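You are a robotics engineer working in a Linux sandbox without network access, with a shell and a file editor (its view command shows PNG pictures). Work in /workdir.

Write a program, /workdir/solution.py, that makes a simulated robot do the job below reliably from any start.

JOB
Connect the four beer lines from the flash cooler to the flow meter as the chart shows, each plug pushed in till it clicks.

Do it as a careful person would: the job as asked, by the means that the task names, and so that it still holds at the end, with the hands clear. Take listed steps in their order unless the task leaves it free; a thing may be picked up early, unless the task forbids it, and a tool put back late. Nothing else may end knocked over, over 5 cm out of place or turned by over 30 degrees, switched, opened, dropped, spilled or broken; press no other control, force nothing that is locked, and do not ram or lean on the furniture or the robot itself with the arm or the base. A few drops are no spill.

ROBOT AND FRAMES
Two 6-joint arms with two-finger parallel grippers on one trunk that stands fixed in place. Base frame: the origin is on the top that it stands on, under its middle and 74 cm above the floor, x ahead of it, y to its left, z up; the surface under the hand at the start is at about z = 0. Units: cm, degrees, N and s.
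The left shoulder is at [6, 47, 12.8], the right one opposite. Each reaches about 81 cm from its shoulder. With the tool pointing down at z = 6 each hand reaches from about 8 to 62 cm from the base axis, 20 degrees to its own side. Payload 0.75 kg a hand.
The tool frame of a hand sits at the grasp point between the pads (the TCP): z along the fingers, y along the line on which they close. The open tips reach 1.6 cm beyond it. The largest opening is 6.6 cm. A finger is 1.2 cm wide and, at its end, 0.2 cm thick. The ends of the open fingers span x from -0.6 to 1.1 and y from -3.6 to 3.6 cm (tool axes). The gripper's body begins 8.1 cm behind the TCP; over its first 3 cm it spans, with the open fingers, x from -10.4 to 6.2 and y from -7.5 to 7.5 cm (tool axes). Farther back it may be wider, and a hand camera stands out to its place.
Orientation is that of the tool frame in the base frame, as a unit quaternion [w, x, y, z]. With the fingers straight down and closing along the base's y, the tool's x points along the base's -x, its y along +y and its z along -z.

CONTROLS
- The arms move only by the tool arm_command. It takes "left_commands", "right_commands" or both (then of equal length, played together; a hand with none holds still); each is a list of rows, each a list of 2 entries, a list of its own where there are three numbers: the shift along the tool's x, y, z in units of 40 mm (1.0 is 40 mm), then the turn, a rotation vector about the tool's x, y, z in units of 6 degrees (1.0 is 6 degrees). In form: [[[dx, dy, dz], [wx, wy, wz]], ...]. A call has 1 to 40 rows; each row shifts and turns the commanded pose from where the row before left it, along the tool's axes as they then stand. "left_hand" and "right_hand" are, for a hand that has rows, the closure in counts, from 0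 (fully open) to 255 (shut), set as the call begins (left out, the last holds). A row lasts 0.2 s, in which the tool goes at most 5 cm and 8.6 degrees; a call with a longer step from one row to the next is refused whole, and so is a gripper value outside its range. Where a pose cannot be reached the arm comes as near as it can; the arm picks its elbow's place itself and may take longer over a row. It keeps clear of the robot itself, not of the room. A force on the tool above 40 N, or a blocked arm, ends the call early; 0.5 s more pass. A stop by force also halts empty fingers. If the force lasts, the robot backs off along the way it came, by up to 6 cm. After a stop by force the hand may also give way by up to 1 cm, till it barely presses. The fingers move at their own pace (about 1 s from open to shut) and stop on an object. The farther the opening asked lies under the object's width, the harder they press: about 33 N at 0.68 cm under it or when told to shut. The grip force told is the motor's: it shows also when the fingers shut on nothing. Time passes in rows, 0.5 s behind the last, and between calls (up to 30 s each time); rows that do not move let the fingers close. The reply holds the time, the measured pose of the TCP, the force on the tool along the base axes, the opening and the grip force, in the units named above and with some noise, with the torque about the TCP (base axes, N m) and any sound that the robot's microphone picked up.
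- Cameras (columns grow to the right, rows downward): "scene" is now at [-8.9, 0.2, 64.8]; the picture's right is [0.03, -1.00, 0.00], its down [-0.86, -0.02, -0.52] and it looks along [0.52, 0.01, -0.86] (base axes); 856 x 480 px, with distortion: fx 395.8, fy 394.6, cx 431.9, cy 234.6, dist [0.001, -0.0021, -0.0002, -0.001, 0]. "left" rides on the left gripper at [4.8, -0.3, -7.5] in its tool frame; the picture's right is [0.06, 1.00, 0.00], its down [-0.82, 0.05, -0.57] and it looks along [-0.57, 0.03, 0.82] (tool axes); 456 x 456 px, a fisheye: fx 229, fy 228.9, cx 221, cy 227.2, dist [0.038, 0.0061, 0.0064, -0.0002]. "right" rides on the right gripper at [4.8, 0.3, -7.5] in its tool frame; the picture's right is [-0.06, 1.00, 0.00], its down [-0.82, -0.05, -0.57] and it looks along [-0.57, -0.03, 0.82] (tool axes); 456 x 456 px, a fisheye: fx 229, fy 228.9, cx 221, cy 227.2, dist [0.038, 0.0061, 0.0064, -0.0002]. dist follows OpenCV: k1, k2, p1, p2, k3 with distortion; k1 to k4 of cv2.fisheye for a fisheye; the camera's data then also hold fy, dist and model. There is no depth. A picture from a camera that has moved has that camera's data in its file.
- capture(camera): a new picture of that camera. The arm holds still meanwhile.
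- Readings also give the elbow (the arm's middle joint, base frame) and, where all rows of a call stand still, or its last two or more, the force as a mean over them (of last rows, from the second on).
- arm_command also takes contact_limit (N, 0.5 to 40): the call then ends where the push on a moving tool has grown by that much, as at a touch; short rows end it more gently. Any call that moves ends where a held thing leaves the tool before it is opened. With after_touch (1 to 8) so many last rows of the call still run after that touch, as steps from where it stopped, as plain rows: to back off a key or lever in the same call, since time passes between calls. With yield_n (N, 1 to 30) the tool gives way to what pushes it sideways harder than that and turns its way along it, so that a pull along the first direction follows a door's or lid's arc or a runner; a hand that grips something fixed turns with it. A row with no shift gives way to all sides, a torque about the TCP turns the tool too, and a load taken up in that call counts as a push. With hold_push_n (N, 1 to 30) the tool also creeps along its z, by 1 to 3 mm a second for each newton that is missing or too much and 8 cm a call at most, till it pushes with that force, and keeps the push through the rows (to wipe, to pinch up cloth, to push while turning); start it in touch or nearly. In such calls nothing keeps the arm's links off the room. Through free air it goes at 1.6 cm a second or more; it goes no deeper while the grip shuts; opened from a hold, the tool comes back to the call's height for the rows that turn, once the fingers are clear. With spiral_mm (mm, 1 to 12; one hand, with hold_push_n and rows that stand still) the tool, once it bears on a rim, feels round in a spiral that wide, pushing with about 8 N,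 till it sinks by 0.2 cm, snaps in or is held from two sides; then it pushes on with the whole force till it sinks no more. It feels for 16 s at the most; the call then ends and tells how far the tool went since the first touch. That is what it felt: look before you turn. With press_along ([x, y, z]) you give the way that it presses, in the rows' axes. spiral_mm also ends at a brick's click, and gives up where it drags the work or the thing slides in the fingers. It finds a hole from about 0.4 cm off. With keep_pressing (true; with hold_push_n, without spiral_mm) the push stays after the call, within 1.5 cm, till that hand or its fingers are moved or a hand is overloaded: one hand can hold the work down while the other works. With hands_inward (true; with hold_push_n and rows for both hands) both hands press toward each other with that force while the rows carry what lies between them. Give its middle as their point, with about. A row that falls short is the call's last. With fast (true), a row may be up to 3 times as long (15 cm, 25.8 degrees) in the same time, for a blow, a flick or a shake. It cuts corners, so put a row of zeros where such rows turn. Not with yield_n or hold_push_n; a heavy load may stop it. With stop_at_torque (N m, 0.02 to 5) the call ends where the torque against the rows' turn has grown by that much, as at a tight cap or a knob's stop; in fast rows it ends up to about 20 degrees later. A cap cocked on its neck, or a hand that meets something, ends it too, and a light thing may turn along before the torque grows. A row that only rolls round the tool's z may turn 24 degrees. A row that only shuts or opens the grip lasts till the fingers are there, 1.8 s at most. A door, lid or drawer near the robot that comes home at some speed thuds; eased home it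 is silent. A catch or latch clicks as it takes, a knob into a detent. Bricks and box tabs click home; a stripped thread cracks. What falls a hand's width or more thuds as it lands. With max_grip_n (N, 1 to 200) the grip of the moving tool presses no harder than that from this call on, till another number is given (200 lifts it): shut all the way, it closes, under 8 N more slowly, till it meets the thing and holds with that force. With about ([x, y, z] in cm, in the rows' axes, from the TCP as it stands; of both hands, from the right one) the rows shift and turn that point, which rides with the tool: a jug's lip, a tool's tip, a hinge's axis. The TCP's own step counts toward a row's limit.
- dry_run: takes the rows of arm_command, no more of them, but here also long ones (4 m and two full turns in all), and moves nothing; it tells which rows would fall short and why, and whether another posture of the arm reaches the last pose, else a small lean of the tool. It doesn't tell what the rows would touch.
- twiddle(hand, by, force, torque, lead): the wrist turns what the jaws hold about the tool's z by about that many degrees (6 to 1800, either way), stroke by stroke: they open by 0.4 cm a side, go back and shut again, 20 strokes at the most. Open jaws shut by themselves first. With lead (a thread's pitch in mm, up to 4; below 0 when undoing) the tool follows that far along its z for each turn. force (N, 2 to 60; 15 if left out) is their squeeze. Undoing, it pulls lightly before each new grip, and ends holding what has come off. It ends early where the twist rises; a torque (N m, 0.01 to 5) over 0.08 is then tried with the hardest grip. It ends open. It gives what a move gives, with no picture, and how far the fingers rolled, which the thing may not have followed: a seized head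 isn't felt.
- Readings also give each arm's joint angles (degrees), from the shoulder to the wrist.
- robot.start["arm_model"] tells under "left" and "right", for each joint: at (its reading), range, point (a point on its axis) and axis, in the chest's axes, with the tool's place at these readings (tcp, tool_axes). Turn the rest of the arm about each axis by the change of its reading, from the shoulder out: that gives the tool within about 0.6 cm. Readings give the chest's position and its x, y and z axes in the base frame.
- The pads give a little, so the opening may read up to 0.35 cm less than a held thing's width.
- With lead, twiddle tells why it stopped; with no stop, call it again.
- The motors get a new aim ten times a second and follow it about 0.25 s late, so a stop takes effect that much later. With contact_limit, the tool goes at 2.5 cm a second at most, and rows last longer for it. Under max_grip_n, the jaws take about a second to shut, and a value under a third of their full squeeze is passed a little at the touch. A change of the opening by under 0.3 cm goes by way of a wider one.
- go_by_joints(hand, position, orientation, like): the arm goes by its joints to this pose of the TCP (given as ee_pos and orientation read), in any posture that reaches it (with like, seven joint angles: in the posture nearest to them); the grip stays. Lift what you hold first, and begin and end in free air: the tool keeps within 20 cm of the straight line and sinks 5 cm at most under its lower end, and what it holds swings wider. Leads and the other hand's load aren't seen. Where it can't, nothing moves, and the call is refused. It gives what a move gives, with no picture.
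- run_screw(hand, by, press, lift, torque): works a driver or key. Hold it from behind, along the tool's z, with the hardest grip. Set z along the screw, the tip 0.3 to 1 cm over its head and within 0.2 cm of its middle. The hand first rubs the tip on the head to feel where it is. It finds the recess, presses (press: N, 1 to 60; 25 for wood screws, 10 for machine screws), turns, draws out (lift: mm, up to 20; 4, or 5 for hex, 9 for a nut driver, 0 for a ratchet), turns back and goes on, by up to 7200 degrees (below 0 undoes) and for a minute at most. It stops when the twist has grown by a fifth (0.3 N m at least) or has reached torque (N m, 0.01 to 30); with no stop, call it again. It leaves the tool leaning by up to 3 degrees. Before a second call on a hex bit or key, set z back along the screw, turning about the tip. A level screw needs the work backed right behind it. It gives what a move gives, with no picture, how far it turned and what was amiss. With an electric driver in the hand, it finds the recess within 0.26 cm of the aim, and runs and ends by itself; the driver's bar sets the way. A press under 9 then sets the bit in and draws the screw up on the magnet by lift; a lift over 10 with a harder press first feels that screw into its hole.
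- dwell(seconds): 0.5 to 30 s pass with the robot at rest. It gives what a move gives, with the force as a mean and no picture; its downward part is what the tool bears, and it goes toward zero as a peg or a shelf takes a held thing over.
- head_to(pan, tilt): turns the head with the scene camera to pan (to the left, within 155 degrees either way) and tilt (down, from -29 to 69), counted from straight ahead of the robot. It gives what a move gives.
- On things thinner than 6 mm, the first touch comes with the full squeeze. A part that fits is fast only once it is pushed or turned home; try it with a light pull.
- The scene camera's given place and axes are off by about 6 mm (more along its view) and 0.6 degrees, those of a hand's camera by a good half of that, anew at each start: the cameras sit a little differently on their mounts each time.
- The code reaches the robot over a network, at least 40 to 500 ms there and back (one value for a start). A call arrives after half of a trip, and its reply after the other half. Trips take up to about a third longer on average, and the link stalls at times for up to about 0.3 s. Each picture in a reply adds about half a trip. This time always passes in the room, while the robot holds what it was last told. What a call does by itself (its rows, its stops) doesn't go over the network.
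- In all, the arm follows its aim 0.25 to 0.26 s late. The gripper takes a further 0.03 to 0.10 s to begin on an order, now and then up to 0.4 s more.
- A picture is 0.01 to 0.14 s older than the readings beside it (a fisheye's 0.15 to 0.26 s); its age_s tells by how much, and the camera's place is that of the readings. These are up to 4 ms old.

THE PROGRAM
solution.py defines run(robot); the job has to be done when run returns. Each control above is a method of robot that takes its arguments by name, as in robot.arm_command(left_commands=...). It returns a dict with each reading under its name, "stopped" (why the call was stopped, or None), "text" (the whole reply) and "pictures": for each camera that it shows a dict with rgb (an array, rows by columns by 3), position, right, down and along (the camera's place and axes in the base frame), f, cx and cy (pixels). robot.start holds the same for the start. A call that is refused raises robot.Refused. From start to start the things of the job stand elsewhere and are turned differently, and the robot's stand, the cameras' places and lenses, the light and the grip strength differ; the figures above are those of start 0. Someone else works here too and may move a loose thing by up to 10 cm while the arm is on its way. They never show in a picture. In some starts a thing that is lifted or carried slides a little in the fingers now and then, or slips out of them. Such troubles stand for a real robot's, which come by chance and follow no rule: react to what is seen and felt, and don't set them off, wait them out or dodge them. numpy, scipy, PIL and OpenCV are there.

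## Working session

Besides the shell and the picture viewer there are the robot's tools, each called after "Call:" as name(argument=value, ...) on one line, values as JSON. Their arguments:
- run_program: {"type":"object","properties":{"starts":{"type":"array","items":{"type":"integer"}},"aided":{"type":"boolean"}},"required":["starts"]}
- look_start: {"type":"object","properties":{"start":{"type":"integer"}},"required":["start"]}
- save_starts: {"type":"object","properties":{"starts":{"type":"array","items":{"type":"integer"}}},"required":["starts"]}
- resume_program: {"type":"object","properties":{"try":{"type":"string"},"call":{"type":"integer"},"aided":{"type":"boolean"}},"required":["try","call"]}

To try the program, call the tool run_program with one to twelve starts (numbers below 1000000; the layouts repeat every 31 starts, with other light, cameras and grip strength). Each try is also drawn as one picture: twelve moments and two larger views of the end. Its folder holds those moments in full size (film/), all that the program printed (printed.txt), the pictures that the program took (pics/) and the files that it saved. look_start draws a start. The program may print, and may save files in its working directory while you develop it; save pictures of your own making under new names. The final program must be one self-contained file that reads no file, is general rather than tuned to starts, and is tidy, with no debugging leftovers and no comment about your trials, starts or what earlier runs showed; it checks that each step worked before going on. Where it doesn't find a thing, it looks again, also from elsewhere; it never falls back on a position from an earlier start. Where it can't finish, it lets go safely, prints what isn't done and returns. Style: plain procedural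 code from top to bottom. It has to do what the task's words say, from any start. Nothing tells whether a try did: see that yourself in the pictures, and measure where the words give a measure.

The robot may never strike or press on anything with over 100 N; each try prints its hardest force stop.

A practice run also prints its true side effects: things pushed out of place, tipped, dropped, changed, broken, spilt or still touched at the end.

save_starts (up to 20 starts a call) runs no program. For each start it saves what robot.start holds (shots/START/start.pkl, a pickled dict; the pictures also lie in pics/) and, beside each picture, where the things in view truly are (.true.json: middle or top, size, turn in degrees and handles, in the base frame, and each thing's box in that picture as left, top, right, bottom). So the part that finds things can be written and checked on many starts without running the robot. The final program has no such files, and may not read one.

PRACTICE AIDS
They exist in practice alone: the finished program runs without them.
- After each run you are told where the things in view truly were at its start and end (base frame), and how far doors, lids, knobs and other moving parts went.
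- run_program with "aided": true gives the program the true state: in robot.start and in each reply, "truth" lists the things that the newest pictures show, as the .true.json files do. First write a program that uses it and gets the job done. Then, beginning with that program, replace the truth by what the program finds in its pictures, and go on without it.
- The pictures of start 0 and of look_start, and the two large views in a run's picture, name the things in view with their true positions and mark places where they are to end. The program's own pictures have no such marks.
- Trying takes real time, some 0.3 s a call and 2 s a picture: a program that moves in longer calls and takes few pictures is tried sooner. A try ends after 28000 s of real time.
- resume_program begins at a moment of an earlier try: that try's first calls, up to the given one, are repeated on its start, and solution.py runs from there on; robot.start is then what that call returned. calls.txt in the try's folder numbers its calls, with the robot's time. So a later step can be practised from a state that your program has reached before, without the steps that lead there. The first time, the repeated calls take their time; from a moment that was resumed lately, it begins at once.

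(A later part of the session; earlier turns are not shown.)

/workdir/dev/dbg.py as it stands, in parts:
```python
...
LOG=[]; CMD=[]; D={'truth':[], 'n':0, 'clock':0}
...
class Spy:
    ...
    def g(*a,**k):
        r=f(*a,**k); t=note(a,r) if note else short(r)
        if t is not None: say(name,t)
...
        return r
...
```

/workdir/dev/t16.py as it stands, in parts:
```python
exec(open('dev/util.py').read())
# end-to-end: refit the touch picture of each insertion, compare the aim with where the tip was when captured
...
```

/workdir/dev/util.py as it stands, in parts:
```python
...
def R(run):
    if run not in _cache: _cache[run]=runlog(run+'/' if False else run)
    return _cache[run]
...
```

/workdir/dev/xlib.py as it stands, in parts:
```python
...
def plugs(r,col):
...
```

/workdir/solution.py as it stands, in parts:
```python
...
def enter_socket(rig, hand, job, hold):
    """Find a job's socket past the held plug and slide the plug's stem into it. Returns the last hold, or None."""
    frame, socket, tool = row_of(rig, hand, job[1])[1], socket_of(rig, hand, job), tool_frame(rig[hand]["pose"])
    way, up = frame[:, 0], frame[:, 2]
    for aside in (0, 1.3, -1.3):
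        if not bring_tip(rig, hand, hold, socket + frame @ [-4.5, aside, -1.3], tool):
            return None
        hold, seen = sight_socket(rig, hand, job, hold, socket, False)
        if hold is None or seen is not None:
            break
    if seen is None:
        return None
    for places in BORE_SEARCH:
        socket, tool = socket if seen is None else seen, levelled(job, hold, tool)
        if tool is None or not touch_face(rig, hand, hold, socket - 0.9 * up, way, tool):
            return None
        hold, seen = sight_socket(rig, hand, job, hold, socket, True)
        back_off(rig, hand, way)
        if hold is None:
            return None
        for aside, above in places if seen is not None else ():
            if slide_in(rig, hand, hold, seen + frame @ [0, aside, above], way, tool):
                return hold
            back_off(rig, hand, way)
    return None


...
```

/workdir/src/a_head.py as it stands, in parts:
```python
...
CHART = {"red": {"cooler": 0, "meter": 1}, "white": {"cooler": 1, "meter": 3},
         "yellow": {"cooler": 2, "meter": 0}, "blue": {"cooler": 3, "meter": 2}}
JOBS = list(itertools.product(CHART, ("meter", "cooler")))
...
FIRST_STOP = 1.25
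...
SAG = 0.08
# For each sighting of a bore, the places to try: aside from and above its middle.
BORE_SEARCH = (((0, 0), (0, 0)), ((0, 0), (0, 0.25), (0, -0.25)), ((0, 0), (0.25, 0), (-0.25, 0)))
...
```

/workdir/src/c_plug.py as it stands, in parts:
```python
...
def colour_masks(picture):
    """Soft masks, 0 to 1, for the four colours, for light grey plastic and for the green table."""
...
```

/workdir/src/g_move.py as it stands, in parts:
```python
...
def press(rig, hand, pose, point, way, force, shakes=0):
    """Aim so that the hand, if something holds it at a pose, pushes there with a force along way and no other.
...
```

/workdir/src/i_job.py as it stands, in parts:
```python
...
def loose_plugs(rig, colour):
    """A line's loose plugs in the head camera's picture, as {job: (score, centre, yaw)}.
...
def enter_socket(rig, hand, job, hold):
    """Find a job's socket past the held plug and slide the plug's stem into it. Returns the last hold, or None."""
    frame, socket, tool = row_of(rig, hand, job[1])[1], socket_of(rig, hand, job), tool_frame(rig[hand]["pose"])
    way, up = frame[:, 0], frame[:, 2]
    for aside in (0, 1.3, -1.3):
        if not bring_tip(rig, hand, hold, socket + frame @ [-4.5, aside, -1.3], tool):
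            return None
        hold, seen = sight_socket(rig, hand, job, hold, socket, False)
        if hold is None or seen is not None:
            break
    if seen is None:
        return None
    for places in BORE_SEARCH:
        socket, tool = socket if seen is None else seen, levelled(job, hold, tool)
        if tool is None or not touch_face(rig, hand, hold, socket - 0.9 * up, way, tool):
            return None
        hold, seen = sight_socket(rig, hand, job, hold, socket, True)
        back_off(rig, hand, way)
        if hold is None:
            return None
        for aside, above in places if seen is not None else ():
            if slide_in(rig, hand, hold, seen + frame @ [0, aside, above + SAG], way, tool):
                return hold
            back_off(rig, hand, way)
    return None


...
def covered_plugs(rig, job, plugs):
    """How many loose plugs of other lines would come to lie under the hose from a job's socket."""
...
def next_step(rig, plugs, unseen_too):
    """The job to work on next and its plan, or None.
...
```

```bash
cd /workdir; wc -l src/*; python3 - <<'E'
p='/workdir/src/a_head.py'; s=open(p).read()
if 'SAG' not in s:
    s=s.replace("# For each sighting of a bore","# The tip sinks this much as the hand begins to press.\nSAG = 0.08\n# For each sighting of a bore")
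    open(p,'w').write(s)
p='/workdir/src/i_job.py'; s=open(p).read()
s=s.replace("seen + frame @ [0, aside, above], way, tool)","seen + frame @ [0, aside, above + SAG], way, tool)"); open(p,'w').write(s)
E
cat > dev/t19.py <<'E'
exec(open('dev/util.py').read())
# plan on logged head pictures: run:n[:plugged jobs as e.g. ym,yc]
for a in sys.argv[1:]:
    run,n,*pl=a.split(':'); LOG,CMD,old,P=R(run); ks=[k for k,p in P.items() if p['cam']=='scene']
    k=next((k for k in ks if k>=int(n)),ks[-1]); p=P[k]
    rig=dict(old); rig.update(scene=p,masks=colour_masks(p),misses=[],tries=dict.fromkeys(JOBS,0),setbacks=dict.fromkeys(JOBS,0))
    rig['plugged']={j:True for j in JOBS if pl and j[0][0]+j[1][0] in pl[0].split(',')}
    t=time.time(); plugs={job: plug for colour in CHART for job, plug in loose_plugs(rig, colour).items()}
    print('##',a,rig['rows']['meter'],'%.1fs'%(time.time()-t))
    for j,v in plugs.items():
        out=''
        for f in (plan_plugging,plan_moving,plan_pulling):
            t=time.time(); q=f(rig,j,*v[1:])
            out+=' | -' if not q else ' | %s %s %s>%s %.0f'%(q['kind'],q['hand'][0],q['down'][-1][[0,1,3,4,5]].round(),q['across'][-1][:2].round(),q['score'])
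            out+=' %.0fs'%(time.time()-t)
        print(j[0][0]+j[1][0],'%.2f'%v[0],v[1][:2].round(),v[2],'cov',covered_plugs(rig,j,plugs),out.replace('. ',' ').replace('  ',' '))
    s=next_step(rig,plugs,False); print('next',s and (s[0],s[1]['kind']))
E
python3 dev/t19.py 018_start10:0 018_start20:0 018_start5:400:yc,bm,bc,rm,rc,wm
```

```text
   81 src/a_head.py
   83 src/b_geom.py
  165 src/c_plug.py
   28 src/d_hand.py
  107 src/e_socket.py
  225 src/g_move.py
  164 src/h_plan.py
  437 src/i_job.py
 1290 total
## 018_start10:0 [51.75 -6.75  5.  ] 1.6s
rm 0.97 [ 16. -29.] -100.0 cov 0  | plug in r [ 16 -27 -100  22 -10.]>[41 -3.] 10 1s | move r [ 16 -27 -100  25 -10.]>[ 23 -24.] 13 3s | pull r [ 16 -21 90 25  0.]>[33 3.] 10 0s
rc 0.89 [25. 28.] 80.0 cov 1  | plug in l [25 27 80 45 0.]>[41 32.] 12 0s | move l [25 27 80 25 0.]>[29 28.] 14 2s | pull l [24 22 80 25 0.]>[18 22.] 14 0s
wc 0.98 [47. 39.] 90.0 cov 0  | - 0s | move l [ 47 40 -90 25 10.]>[39 39.] 9 1s | - 0s
wm 0.91 [ 51. -18.] -90.0 cov 0  | - 0s | - 8s | - 0s
ym 0.97 [ 49. -24.] -80.0 cov 0  | - 0s | move r [ 49 -24 100  5 -10.]>[ 38 -19.] 9 3s | pull r [ 47 -17 90 45  0.]>[24 8.] -0 0s
yc 0.93 [47. 32.] 90.0 cov 0  | - 0s | move l [ 46 32 90  5 -30.]>[39 36.] 6 1s | - 0s
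bm 0.94 [ 32. -12.] -90.0 cov 0  | plug in r [ 31 -11 -90 22 10.]>[41 -9.] 11 1s | move r [ 32 -11 -90  5  0.]>[ 26 -12.] 13 5s | pull l [ 33 -6 -90 25  0.]>[21 -6.] 14 0s
bc 0.94 [36. 45.] 90.0 cov 0  | plug in l [36 44 90 45 0.]>[42 15.] 12 0s | move l [36 45 90 25 0.]>[29 36.] 14 2s | pull l [ 35 39 -90 25  0.]>[28 9.] 14 0s
next (('yellow', 'meter'), 'move')
## 018_start20:0 [47.5  -3.25  5.  ] 1.3s
rc 1.00 [27. 49.] 80.0 cov 0  | plug in l [26 49 80 45 20.]>[35 36.] 8 0s | move l [26 50 80 25 10.]>[30 57.] 13 2s | pull l [25 45 80 5 0.]>[23 33.] 4 0s
rm 0.91 [18. -7.] -100.0 cov 0  | plug in l [ 17  -6 -100  22 -10.]>[36 0.] 11 1s | move l [ 17  -6 -100  25 -10.]>[21 -5.] 13 3s | pull l [21 22 60 25 0.]>[16 22.] 14 0s
wm 1.00 [44. -8.] -70.0 cov 2  | plug in l [ 42 -7 -70 22 20.]>[ 36 -10.] 2 1s | move l [ 42 -7 -70 25 20.]>[33 -7.] 5 2s | pull l [ 38  7 -80  5  0.]>[16 -3.] 2 0s
wc 0.82 [41. 48.] 100.0 cov 0  | - 0s | move l [ 40 49 100  5  0.]>[30 33.] 13 1s | pull l [ 41 44 -80 25  0.]>[23 27.] 7 0s
ym 1.00 [ 42. -15.] -80.0 cov 0  | plug in r [ 41 -13 -80 22 20.]>[37 5.] 7 0s | move r [ 41 -14 -80  5 20.]>[ 34 -15.] 10 3s | pull l [ 37  1 -60 25  0.]>[16 22.] 9 0s
yc 0.70 [-1.  5.] -160.0 cov 0  | - 0s | - 1s | pull l [ 14  11 -170  25  0.]>[33 43.] 2 0s
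bc 1.00 [34. 48.] 90.0 cov 0  | plug in l [32 48 90 45 0.]>[36 19.] 12 0s | move l [32 49 90 25 0.]>[30 34.] 14 2s | pull l [ 33 44 -80 25  0.]>[24 14.] 14 0s
bm 0.99 [39. -9.] -80.0 cov 1  | plug in r [ 38 -8 -80 22 10.]>[37 -5.] 11 1s | move r [ 38 -8 -80  5 10.]>[34 -8.] 12 3s | pull l [ 37 -1 -80 25  0.]>[21 -3.] 11 0s
next (('yellow', 'meter'), 'plug in')
## 018_start5:400:yc,bm,bc,rm,rc,wm [53.25  2.5   5.  ] 1.2s
wc 0.89 [37. 40.] 60.0 cov 1  | plug in l [35 38 60 45 0.]>[41 34.] 12 0s | move l [35 39 60 25 0.]>[26 28.] 14 2s | pull l [33 32 70 25 0.]>[28 24.] 14 0s
ym 0.42 [35. 29.] -150.0 cov 0  | plug in l [ 34  28 -150  22  0.]>[42 10.] 13 1s | move l [ 34  28 -150  5  0.]>[24 16.] 13 3s | pull l [40 31 10 25 0.]>[35 5.] 14 0s
next (('white', 'cooler'), 'plug in')
```

```bash
cd /workdir; ls; cat dev/build.sh; wc -l src/*; cat dev/dbg.py; cat dev/sum.py
```

```text
__pycache__
dev
pics
runs
shots
solution.py
src
start0
#!/bin/bash
# build.sh [extra files appended after the sources]
cat /workdir/src/*.py "$@" > /workdir/solution.py
python3 -m py_compile /workdir/solution.py
   83 src/a_head.py
   83 src/b_geom.py
  165 src/c_plug.py
   28 src/d_hand.py
  107 src/e_socket.py
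  225 src/g_move.py
  164 src/h_plan.py
  437 src/i_job.py
 1292 total

# ======== debug helpers (never in the final file)
import pickle, traceback
np.set_printoptions(precision=2,suppress=True,linewidth=200)
LOG=[]; CMD=[]; D={'truth':[], 'n':0, 'clock':0}
def extra(r): return [l[:60] for l in r['text'].split('\n') if not l.startswith(('clock','left_','right_','chest','head ','left j','right j','stops so'))]
def things(r):
    T=r.get('truth') or []; return T['things'] if isinstance(T,dict) else T
def tplugs(T,col):
    P=[np.array(t['centre']) for t in T if t['name']==col+' line plug']
    E=[np.array(t['corners']) for t in T if t['name']==col+' beer line' and 'corners' in t]
    out=[]
    for c in P:
        a=np.zeros(3)
        if E:
            e=E[0][np.argmin(np.linalg.norm(E[0]-c,axis=1))]; a=(c-e)/np.linalg.norm(c-e)
        out.append((c,a))
    return sorted(out,key=lambda t:-t[0][1])
class Spy:
    def __init__(s,robot): s.r=robot; s.start=robot.start; s.Refused=robot.Refused
    def __getattr__(s,name):
        def call(**k):
            r=getattr(s.r,name)(**k); D['n']+=1; D['clock']=r.get('clock',D['clock'])
            if name=='capture':
                D['truth']=things(r); p=dict(r['pictures'][k['camera']]); p['rgb']=cv2.imencode('.png',p['rgb'])[1]
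                rig=D.get('rig'); a=rig.get(k['camera']) if rig and k['camera']!='scene' else None
                LOG.append(('pic',D['n'],k['camera'],p,None if a is None else {x:a[x] for x in ('pose','width','camera')},D['truth']))
            e=[l for l in extra(r) if l!='taken' and 'force on the tool changed' not in l and not l.startswith('stopped in row')] if name!='head_to' else []
            if r.get('stopped') and 'as much as was asked' not in r['stopped']: e.append(r['stopped'][:150])
            if e: say('!!',name,e)
            return r
        return call
OUT=open('log.txt','w')
def say(*a): print('%4d %4d'%(D['n'],D['clock']),*a,file=OUT,flush=True)
def short(v):
    if isinstance(v,(float,np.floating)): return '%.2f'%v
    if isinstance(v,np.ndarray): return 'ypr'+str(Rotation.from_matrix(v).as_euler('ZYX',degrees=True).round(1)) if v.shape==(3,3) else str(v)
    if isinstance(v,(tuple,list)): return '('+', '.join(short(x) for x in v)+')'
    if isinstance(v,dict): return '{'+', '.join(k+': '+short(x) for k,x in v.items() if k not in ('down','across'))+'}'
    return str(v)
def watch(name,note=None):
    f=globals()[name]
    def g(*a,**k):
        r=f(*a,**k); t=note(a,r) if note else short(r)
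        if t is not None: say(name,t)
        if name not in('make_rig','command','loose_plugs'): LOG.append((name,D['n'],[x for x in a if not isinstance(x,(dict,Spy)) and not (isinstance(x,np.ndarray) and x.size>50)],r))
        return r
    globals()[name]=g
def near_truth(col,c):
    P=tplugs(D['truth'],col)
    if not P: return ''
    c,a=min(P,key=lambda p:np.linalg.norm(p[0]-c)); return ' true %s %s'%(c,a)
def _rig(a,r): D['rig']=r
def _cmd(a,r):
    arm=a[0][a[1]]; CMD.append(dict(n=D['n'],hand=a[1],aim=a[2][-1],pose=arm['pose'],joints=arm['joints'],F=arm['force'],w=arm['width'],stopped=not r,rows=len(a[2])))
def _held(a,r):
    if r is None: return 'None'
    p=a[0][a[1]]['pose']; F=turn('ZX',[p[3],p[5]]); T=tool_frame(p)
    q=max(l[3][2] for l in LOG[-5:] if l[0]=='fit_plug')
    return 'q %.2f offset %s in-hand %s w %.2f tip %s'%(q,F.T@T@r[0],short(F.T@T@r[1]),a[0][a[1]]['width'],p[:3]+T@tip_of(r))
watch('make_rig',_rig); watch('command',_cmd)
for n in ('camera_offset','rows_in_scene','fit_row','fit_socket','push_home','carry_out'): watch(n)
watch('enter_socket',lambda a,r: 'ok' if r else 'None')
watch('aim_grasp'); watch('hose_on_table'); watch('plug_on_table'); watch('levelled',lambda a,r: 'None' if r is None else '%.1f -> %.1f'%(pose_of(UP,a[2],0)[4],pose_of(UP,r,0)[4]))
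watch('loose_plugs',lambda a,r: ' '.join('%s %s %.2f %s %d'%(*j,*v) for j,v in r.items()) or None)
watch('pick_up',lambda a,r: 'ok' if r else 'FAILED w %.2f'%a[0][a[1]['hand']]['width'])
watch('held_plug',_held)
watch('fit_plug',lambda a,r: short(r) if a[4][1]>.3 else None)
watch('move',lambda a,r: None if r else 'FAILED %s at %s'%(a[2],a[0][a[1]]['pose']))
watch('press',lambda a,r: 'f %.0f off %s F %s w %.2f'%(a[5],tool_point(a[0][a[1]],a[3])-(a[2][:3]+tool_frame(a[2])@a[3]),a[0][a[1]]['force'],a[0][a[1]]['width'])+' tcp %s'%a[0][a[1]]['pose'])
watch('bring_tip',lambda a,r: 'off %s'%(tool_point(a[0][a[1]],tip_of(a[2]))-a[3]))
watch('slide_in',lambda a,r: '%s off %s'%(r,tool_point(a[0][a[1]],tip_of(a[2]))-a[3]))
watch('touch',lambda a,r: '%s at %s'%(r,a[0][a[1]]['pose']))
watch('push_till_click')
watch('next_step',lambda a,r: '========== '+(short(r)+' grasp %s to %s'%(r[1]['down'][-1],r[1]['across'][-1]) if r else 'None'))
_run=run
def run(robot):
    try: _run(Spy(robot))
    except Exception: traceback.print_exc(file=__import__('sys').stdout)
    rig=D['rig']; pickle.dump((LOG,CMD,{k:v for k,v in rig.items() if k not in ('robot','scene','masks')}),open('log.pkl','wb'))
    print('DONE',sum(rig['plugged'].values()),'of 8 after',D['n'],'calls')
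import sys,glob,re
for d in sorted(glob.glob('/workdir/runs/%s*/log.txt'%sys.argv[1]),key=lambda d:int(re.findall(r'start(\d+)',d)[0])):
    print('##',d.split('/')[-2]); cur=''
    for l in open(d):
        w=l.split(); n,t,k=w[:3]; rest=' '.join(w[3:])
        if k=='next_step':
            if cur: print(cur)
            m=re.search(r'\(\((\w+), (\w+)\), \{kind: (?=(\w+))[\w ]+, hand: (\w).*centre: \[(.*?)\].*score: (\S+)\}.*grasp \[(.*?)\]',rest)
            if m:
                c=[float(x) for x in m[5].split()]; g=[float(x) for x in m[7].split()]
                cur='%s %s %s%s %s (%.0f,%.0f) %.0f/%.0f/%.0f'%(n,m[1][:3],m[2][0],m[4].upper(),'' if m[3]=='plug' else m[3].upper(),c[0],c[1],*g[3:])
            else: cur=n+' '+rest[10:60]
        elif k=='pick_up' and 'FAIL' in rest: cur+=' pick'+rest
        elif k=='slide_in': cur+=' in' if 'True' in rest else ' miss'
        elif k=='press' and w[4]=='5': cur+=' shake'
        elif k=='held_plug' and 'None' in rest: cur+=' nofit@'+n
        elif k=='aim_grasp' and 'None' in rest: cur+=' noaim'
        elif k=='move': cur+=' moveFAIL@'+n
        elif k=='enter_socket' and 'None' in rest: cur+=' enterFAIL'
        elif k=='push_till_click': cur+=' click' if 'True' in rest else ' noclick'
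        elif k=='carry_out' and 'False' in rest: cur+=' FAILED'
        elif k=='!!' and 'snap' not in rest:
            e=re.sub(r"'hardest press[^']*',? ?",'',rest.split(' ',1)[1])
            if len(e)>3: cur+=' @'+n+e[:70]
        elif k=='note': cur+=' <'+rest+'>'
    print(cur)
```

```bash
cd /workdir; cat src/a_head.py src/b_geom.py src/c_plug.py
```

```text
"""Connect the four beer lines from the flash cooler to the flow meter as the chart shows.

The head camera finds the sockets and the loose plugs. The hands lie a few degrees and up to 2 cm from
their readings, so every grasp and every insertion is aimed with the camera of the hand that does it.
A plug that cannot be taken straight to its socket is first laid elsewhere, or drawn out by its hose.

Lengths are in cm and angles in degrees. A frame is a 3 x 3 matrix whose columns are its axes.
A job is one end of one line: (colour, "cooler" or "meter").
"""
import itertools
from functools import partial

import cv2
import numpy as np
from scipy.spatial.transform import Rotation

UP = np.array([0.0, 0.0, 1.0])

# The chart: each line's socket in either unit, counted from the left (the meter has lager, ale, stout, cider).
CHART = {"red": {"cooler": 0, "meter": 1}, "white": {"cooler": 1, "meter": 3},
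         "yellow": {"cooler": 2, "meter": 0}, "blue": {"cooler": 3, "meter": 2}}
JOBS = list(itertools.product(CHART, ("meter", "cooler")))
MOST_STEPS = 48

# A plug's frame sits in the middle of its eight-sided body: x toward the tip, z through the upper flat.
BODY_HALF = 1.3
BODY_RADIUS = 0.8
STEM_RADIUS = 0.38
TIP = 3.0
HOSE_RADIUS = 0.38
# How far from its socket a line reaches without being pulled taut.
LINE_REACH = 46.0
# Body, stem and ferrule as prisms: rear end, front end, radius, number of sides.
PLUG_PARTS = [(-BODY_HALF, BODY_HALF, BODY_RADIUS, 8), (BODY_HALF, TIP - 0.17, STEM_RADIUS, 16), (-2.15, -BODY_HALF, 0.5, 16)]
# The least match of a fitted plug with its picture.
GOOD_FIT = 0.41
# From this likeness on, what the head camera shows is surely a plug.
SURE = 0.55

# Each unit has a level row of four sockets, a grey ring around a dark bore each.
SOCKET_HEIGHT = 5.0
SOCKET_PITCH = 5.5
RING_RADIUS = 1.06
BORE_RADIUS = 0.41
# A stem slides in freely this far, and needs a push from there.
FIRST_STOP = 1.25
# The tip sinks this much as the hand begins to press.
SAG = 0.08
# For each sighting of a bore, the places to try: aside from and above its middle.
BORE_SEARCH = (((0, 0), (0, 0)), ((0, 0), (0, 0.25), (0, -0.25)), ((0, 0), (0.25, 0), (-0.25, 0)))

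# Boxes that the hands keep out of, from the middle of a unit's row: the unit itself, then what stands near it.
KEEP_OUT = {
    "cooler": [[[0, -11.3, -9], [30, 11.3, 13.5]], [[-50, 33, -9], [-25, 60, 13]], [[-16, 39, -9], [30, 90, 26]],
               [[3, 30, -9], [30, 60, 60]]],
    "meter": [[[0, -11.3, -9], [9, 11.3, 4.3]], [[8, -18, -9], [30, 18, 35]], [[8, -60, -9], [30, -12, 10]],
              [[-26.6, -60, -9], [-14.4, -23.3, 0.4]], [[-10, -60, -9], [6, -29.5, 0.4]]],
}
# The head's pole and the feet of the arms, in the base frame.
ROBOT_BOXES = [[[-15, -7, -4], [7, 7, 70]], [[-6, 39, -4], [15, 55, 10]], [[-6, -55, -4], [15, -39, 10]]]

HANDS = ("left", "right")
FULL_OPENING = 6.6
# The fingers end this far beyond the tool centre point, and that point is held this far above a plug's middle.
FINGER_END = 1.6
HOLD_HEIGHT = 1.2
# Balls (x, y, z, radius) in the tool's axes that fill one half of a hand: finger, rail, plate, camera and wrist.
HAND_BALLS = [(0.2, 1.4, 1.3, 0.35), (0.1, 1.7, 0, 0.7), (0, 2, -1.7, 1), (0, 2.2, -3.6, 1.4), (0, 2.4, -6, 2),
              (1.5, 2, -9.6, 2), (-1.5, 2, -9.6, 2), (1.5, 5.8, -9.6, 2), (-1.5, 5.8, -9.6, 2),
              (-6, 0.8, -9.6, 1.9), (-8.8, 0.8, -9.6, 1.9), (4.6, 0.8, -8.8, 2.2),
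              (0, 0, -13, 4.2), (0, 0, -16.5, 4.5), (0, 0, -20, 5)]
# The leans with which a hand may take a plug; the tall cooler needs the hand well back.
PITCHES = {"cooler": (45,), "meter": (22, 33, 45)}
ROLLS = (0, -10, 10, -20, 20, -30, 30, -38, 38)
PARK = {"left": np.array([24.0, 45, 28, 0, 0, 0]), "right": np.array([24.0, -42, 28, 0, 0, 0])}
# Pan and tilt of the head.
VIEWS = ((10, 57), (30, 66), (-15, 62), (10, 45))

# The joints that move, the angle by which each trails its aim, and its stiffness in N m a radian.
JOINTS = [0, 1, 3, 4, 5, 6]
DEAD_BAND = np.array([0.27, 0.5, 0.5, 0.12, 0.12, 0.3])
STIFFNESS = np.array([77.0, 400, 270, 58, 60, 15])
STRAIGHT_ELBOW = 15.0

# ---------------------------------------------------------------- geometry and cameras

def turn(axis, degrees):
    return Rotation.from_euler(axis, degrees, degrees=True).as_matrix()


def unit(vectors):
    return vectors / np.linalg.norm(vectors, axis=-1, keepdims=True)


def heading(vector):
    return float(np.degrees(np.arctan2(vector[1], vector[0])))


def camera_axes(picture):
    return np.array([picture["right"], picture["down"], picture["along"]], float).T


def project(picture, points):
    """Pixels (column, row) of points in the base frame."""
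    x, y, z = np.moveaxis((points - picture["position"]) @ camera_axes(picture), -1, 0)
    k = picture["dist"]
    if picture["model"] == "fisheye":
        radius = np.hypot(x, y) + 1e-9
        angle = np.arctan2(radius, z)
        t = angle * angle
        scale = angle * (1 + t * (k[0] + t * (k[1] + t * (k[2] + t * k[3])))) / radius
        u, v = x * scale, y * scale
    else:
        x, y = x / np.maximum(z, 1e-3), y / np.maximum(z, 1e-3)
        t = np.minimum(x * x + y * y, 4.0)
        scale = 1 + t * (k[0] + t * (k[1] + t * k[4]))
        u = x * scale + 2 * k[2] * x * y + k[3] * (t + 2 * x * x)
        v = y * scale + 2 * k[3] * x * y + k[2] * (t + 2 * y * y)
    return np.stack([picture["f"] * u + picture["cx"], picture["fy"] * v + picture["cy"]], -1)


def rays(picture, pixels):
    """Directions in the base frame in which these pixels look."""
    matrix = np.array([[picture["f"], 0, picture["cx"]], [0, picture["fy"], picture["cy"]], [0, 0, 1]])
    lens = cv2.fisheye if picture["model"] == "fisheye" else cv2
    flat = lens.undistortPoints(np.array(pixels, float).reshape(-1, 1, 2), matrix, np.array(picture["dist"], float))
    return unit(np.c_[flat.reshape(-1, 2), np.ones(len(flat))] @ camera_axes(picture).T)


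def sample(image, pixels):
    """Values of a float image at pixels of any shape; 0 outside it."""
    flat = pixels.reshape(-1, 2).astype(np.float32)
    grid = np.concatenate([flat, np.zeros((-len(flat) % 1024, 2), np.float32)]).reshape(-1, 1024, 2)
    values = cv2.remap(image, grid, None, cv2.INTER_LINEAR)
    return values.reshape(grid.shape[0] * 1024, -1)[:len(flat)].reshape(pixels.shape[:-1] + image.shape[2:])


def ramp(values, low, high):
    return np.clip((values - low) / (high - low), 0, 1)


def edge_field(image, blur, floor):
    """The gradient of each of an image's channels in turn, scaled so that any clear edge has a strength near 1."""
    smooth = cv2.GaussianBlur(image, (0, 0), blur)
    field = np.stack([cv2.Scharr(smooth, -1, 1, 0), cv2.Scharr(smooth, -1, 0, 1)], -1).reshape(*image.shape[:2], -1) / 32
    peak = cv2.dilate(np.linalg.norm(field, axis=2), np.ones((5, 5), np.uint8))
    return field / (cv2.GaussianBlur(peak, (0, 0), 1.5) + floor / blur)[..., None]


def circle(radius, count):
    """Points around the x axis."""
    angles = np.linspace(0, 2 * np.pi, count, endpoint=False)
    return radius * np.stack([0 * angles, np.cos(angles), np.sin(angles)], 1)


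def search(score, start, spread, rounds, count=500):
    """Maximise score, which takes rows of parameters, by drawing ever closer around the best rows."""
    draws = np.random.default_rng(0)
    mean, cover = np.array(start, float), np.diag(np.square(spread))
    for _ in range(rounds):
        rows = draws.multivariate_normal(mean, cover, count)
        best = rows[np.argsort(-score(rows))[:count // 10]]
        cover = 0.8 * (best - mean).T @ (best - mean) / len(best) + 0.1 * cover
        mean = best.mean(0)
    return mean


# ---------------------------------------------------------------- seeing plugs

def colour_strength(picture, colour):
    """An image that is high on a line of this colour and about 0 on the table and the fingers."""
    r, g, b = np.moveaxis(picture["rgb"].astype(np.float32), 2, 0)
    if colour == "red":
        return r - np.maximum(g, b)
    if colour == "yellow":
        return np.minimum(r, g) - b
    if colour == "blue":
        return b - (r + g) / 2
    return np.minimum(np.minimum(r, g), b)


def colour_masks(picture):
    """Soft masks, 0 to 1, for the four colours, for light grey plastic and for the green table."""
    rgb = cv2.GaussianBlur(picture["rgb"].astype(np.float32), (0, 0), 0.5) + 8
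    r, g, b = np.moveaxis(rgb, 2, 0)
    top, low = rgb.max(2), rgb.min(2)
    green = (g - (r + b) / 2) / g
    table = (green > 0.08) & (g >= top) & (top > 45)
    weight = cv2.GaussianBlur(table.astype(np.float32), (0, 0), 9) + 1e-3
    ground = (cv2.GaussianBlur(low * table, (0, 0), 9) + 0.15) / weight
    pale = ramp((top - low) / top, 0.3, 0.2)
    return {
        "red": ramp((r - np.maximum(g, b)) / r, 0.25, 0.45),
        "yellow": ramp((np.minimum(r, g) - b) / top, 0.25, 0.42) * ramp(g / r, 0.55, 0.68) * ramp(g / r, 1.2, 1.08),
        "blue": ramp((b - np.maximum(r, 0.9 * g)) / b, 0.12, 0.32),
        "white": pale * ramp(low / ground, 1.15, 1.5),
        "grey": pale * ramp(low / ground, 1.0, 1.3),
        "table": ramp(green, 0.04, 0.1) * ramp(g / top, 0.9, 0.98),
    }


def seen_along(picture, mask, centres, axes, along, aside=(0.0,)):
    """A mask's values at places along and beside the lines with these centres and axes."""
    across = unit(np.cross(axes, centres - picture["position"]))
    offsets = np.array(list(itertools.product(along, aside)))
    points = centres[:, None] + offsets[:, :1] * axes[:, None] + offsets[:, 1:] * across[:, None]
    return sample(mask, project(picture, points))


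def plug_likeness(picture, masks, colour, centres, axes):
    """How well plugs with these centres and axes match: a body with free sides, a stem and a hose."""
    def seen(mask, *places):
        return seen_along(picture, masks[mask], centres, axes, *places)

    body = seen(colour, (-0.9, 0, 0.9), (-0.5, 0, 0.5)).mean(1)
    sides = 1 - seen(colour, (-0.9, 0, 0.9), (-1.4, 1.4)).mean(1)
    ends = 1 - seen(colour, (-2.9, 2.8), (-0.8, 0.8)).mean(1)
    stem = seen("grey", (2.35, 2.75)).mean(1)
    past_stem = 1 - seen("grey" if colour == "white" else colour, (3.9, 4.4)).mean(1)
    hose = seen(colour, (-3.0, -3.8, -4.6), (-0.2, 0, 0.2)).reshape(-1, 3, 3).max(2).mean(1)
    table = seen("table", (-3, -1, 1, 3), (-2.2, 2.2)).mean(1)
    return (body ** 2 * sides * ends * (0.3 + 0.7 * stem) * (0.4 + 0.6 * past_stem) * (0.3 + 0.7 * hose)
            * (0.3 + 0.7 * ramp(table, 0, 0.5)))


def hose_likeness(picture, masks, colour, centres, axes):
    """How well a hose with bare table on both sides matches at these centres and axes."""
    hose = seen_along(picture, masks[colour], centres, axes, (-2, -1, 0, 1, 2), (-0.3, -0.15, 0, 0.15, 0.3))
    table = seen_along(picture, masks["table"], centres, axes, (-1.5, 0, 1.5), (-1.7, -1.1, 1.1, 1.7))
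    return np.sqrt(hose.reshape(-1, 5, 5).mean(2)).mean(1) * table.mean(1) ** 2


def coloured_spots(picture, mask, near, within, height, least):
    """Places at a height around a point that are at least so strong in a mask, and no part of a wide patch."""
    steps = np.arange(-within, within, 0.3)
    grid = np.stack(np.meshgrid(near[0] + steps, near[1] + steps, [height]), -1)[:, :, 0]
    cover = cv2.blur(sample(mask, project(picture, grid)), (3, 3))
    return grid[(cover > least) & (cv2.blur(cover, (25, 25)) < 0.45)]


def peaks(likeness, spots, yaws, least):
    """Where a likeness, which takes centres and axes, peaks above least: (score, centre, yaw), the best first."""
    if not len(spots):
        return []
    scores = np.array([likeness(spots, np.tile(turn("z", yaw)[:, 0], (len(spots), 1))) for yaw in yaws])
    found = []
    while scores.max() > least:
        row, spot = np.unravel_index(scores.argmax(), scores.shape)
        found.append((float(scores[row, spot]), spots[spot], float(yaws[row])))
        scores[:, np.linalg.norm(spots - spots[spot], axis=1) < 3.0] = 0
    return found


def find_plugs(picture, masks, colour, near, within):
    """What may be plugs of this colour on the table around a point."""
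    spots = coloured_spots(picture, masks[colour], near, within, BODY_RADIUS, 0.6)
    return peaks(partial(plug_likeness, picture, masks, colour), spots, np.arange(-180, 180, 10), 0.1)


def find_hose(picture, masks, colour, near, within):
    """Places around a point where a hose of this colour lies by itself."""
    spots = coloured_spots(picture, masks[colour], near, within, HOSE_RADIUS, 0.3)
    return peaks(partial(hose_likeness, picture, masks, colour), spots, np.arange(-90, 90, 10), 0.5)


def plug_edges():
    """A plug's edges in short pieces: their ends, the normals of the two faces that meet there, and the part."""
    pieces, ahead = [], np.array([1.0, 0, 0])
    for part, (rear, front, radius, sides) in enumerate(PLUG_PARTS):
        flats = circle(1, sides)
        corners = (flats + np.roll(flats, 1, 0)) * radius / (1 + np.cos(2 * np.pi / sides))
        stops = np.linspace(rear, front, int((front - rear) / 0.7) + 2)
        for flat, before, first, second in zip(flats, np.roll(flats, 1, 0), corners, np.roll(corners, -1, 0)):
            pieces += [(first + a * ahead, first + b * ahead, flat, before, part, 0) for a, b in zip(stops, stops[1:])]
            pieces += [(first + end * ahead, second + end * ahead, flat, way * ahead, part, way)
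                       for end, way in ((rear, -1), (front, 1))]
    return [np.array(column) for column in zip(*pieces)]


def hidden_by_plug(points, eye):
    """Whether the plug or its hose lies between these points and an eye, all in the plug's frame."""
    passed = points[:, None] + np.linspace(0.25, 4, 30)[:, None] * unit(eye - points)[:, None]
    along, off_axis = passed[..., 0], np.linalg.norm(passed[..., 1:], axis=2)
    return np.any([((along > rear) & (along < front) & (off_axis < radius - 0.02)).any(1)
                   for rear, front, radius, _ in PLUG_PARTS + [(-5, 0, HOSE_RADIUS, 0)]], 0)


def shown_edges(picture, centre, frame):
    """The edges that a plug shows at this pose: points on each, its outward normal in the picture,
    its weight as any edge, and its weights as an outline of the body and of the stem."""
    first, second, one, other, part, end = plug_edges()
    eye, middle = (picture["position"] - centre) @ frame, (first + second) / 2
    faces = sum((((eye - middle) * normal).sum(1) > 0).astype(int) for normal in (one, other))
    shown = (faces > 0) & ~hidden_by_plug(middle, eye)
    weight = shown * np.where(end == 0, np.where(faces == 1, 1, 0.4 * (part == 0)), 1)
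    start, stop, outside = (project(picture, centre + points @ frame.T) for points in (first, second, middle + 0.1 * (one + other)))
    normals = (stop - start)[:, ::-1] * [1, -1]
    normals *= np.sign((normals * (outside - (start + stop) / 2)).sum(1))[:, None]
    outline = (faces == 1) * weight
    points = first[:, None] + np.array([0.17, 0.5, 0.83])[:, None] * (second - first)[:, None]
    weights = np.stack([weight, outline * (part == 0) * np.where(end < 0, 0.5, 1), outline * (part == 1) * (end >= 0)], 1)
    return points[weight > 0], normals[weight > 0], weights[weight > 0]


def fit_plug(picture, colour, centre, frame, spread):
    """Refine a plug's pose on its edges. Returns centre, frame and how well they match, up to about 1.

    spread tells how far it may be off: along and about the x, y and z of its frame.
    """
    spread = np.array(spread, float)
    layers = [np.sqrt(picture["rgb"].astype(np.float32) * 128), colour_strength(picture, colour)[..., None],
              colour_strength(picture, "white")[..., None]]

    def poses(rows):
        turns = Rotation.from_euler("xyz", rows[:, 3:], degrees=True).as_matrix()
        return centre + rows[:, :3] @ frame.T, frame @ turns

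    def match(rows):
        centres, frames = poses(rows)
        pixels = project(picture, centres[:, None] + points.reshape(-1, 3) @ frames.transpose(0, 2, 1))
        slopes = sample(field, pixels).reshape(len(rows), len(points), 3, -1, 2).sum(2) / 3
        flux = slopes[..., 0] * normals[:, :1] + slopes[..., 1] * normals[:, 1:]
        return np.linalg.norm(flux[..., :3], axis=2) @ weights[:, 0] - (flux[..., 3:] * weights[:, 1:]).sum((1, 2))

    best = np.zeros(6)
    for blur, share, rounds in ((2.0, 1.0, 5), (1.2, 0.4, 5), (0.8, 0.2, 7)):
        field = np.dstack([edge_field(layer, blur, 3.0) for layer in layers])
        points, normals, weights = shown_edges(picture, *(value[0] for value in poses(best[None])))
        best = search(lambda rows: match(rows) - 4 * np.square(rows / spread).sum(1), best, spread * share, rounds, 300)
    centres, frames = poses(best[None])
    return centres[0], frames[0], float(match(best[None])[0] / (np.linalg.norm(normals, axis=1) @ weights.sum(1)))
```

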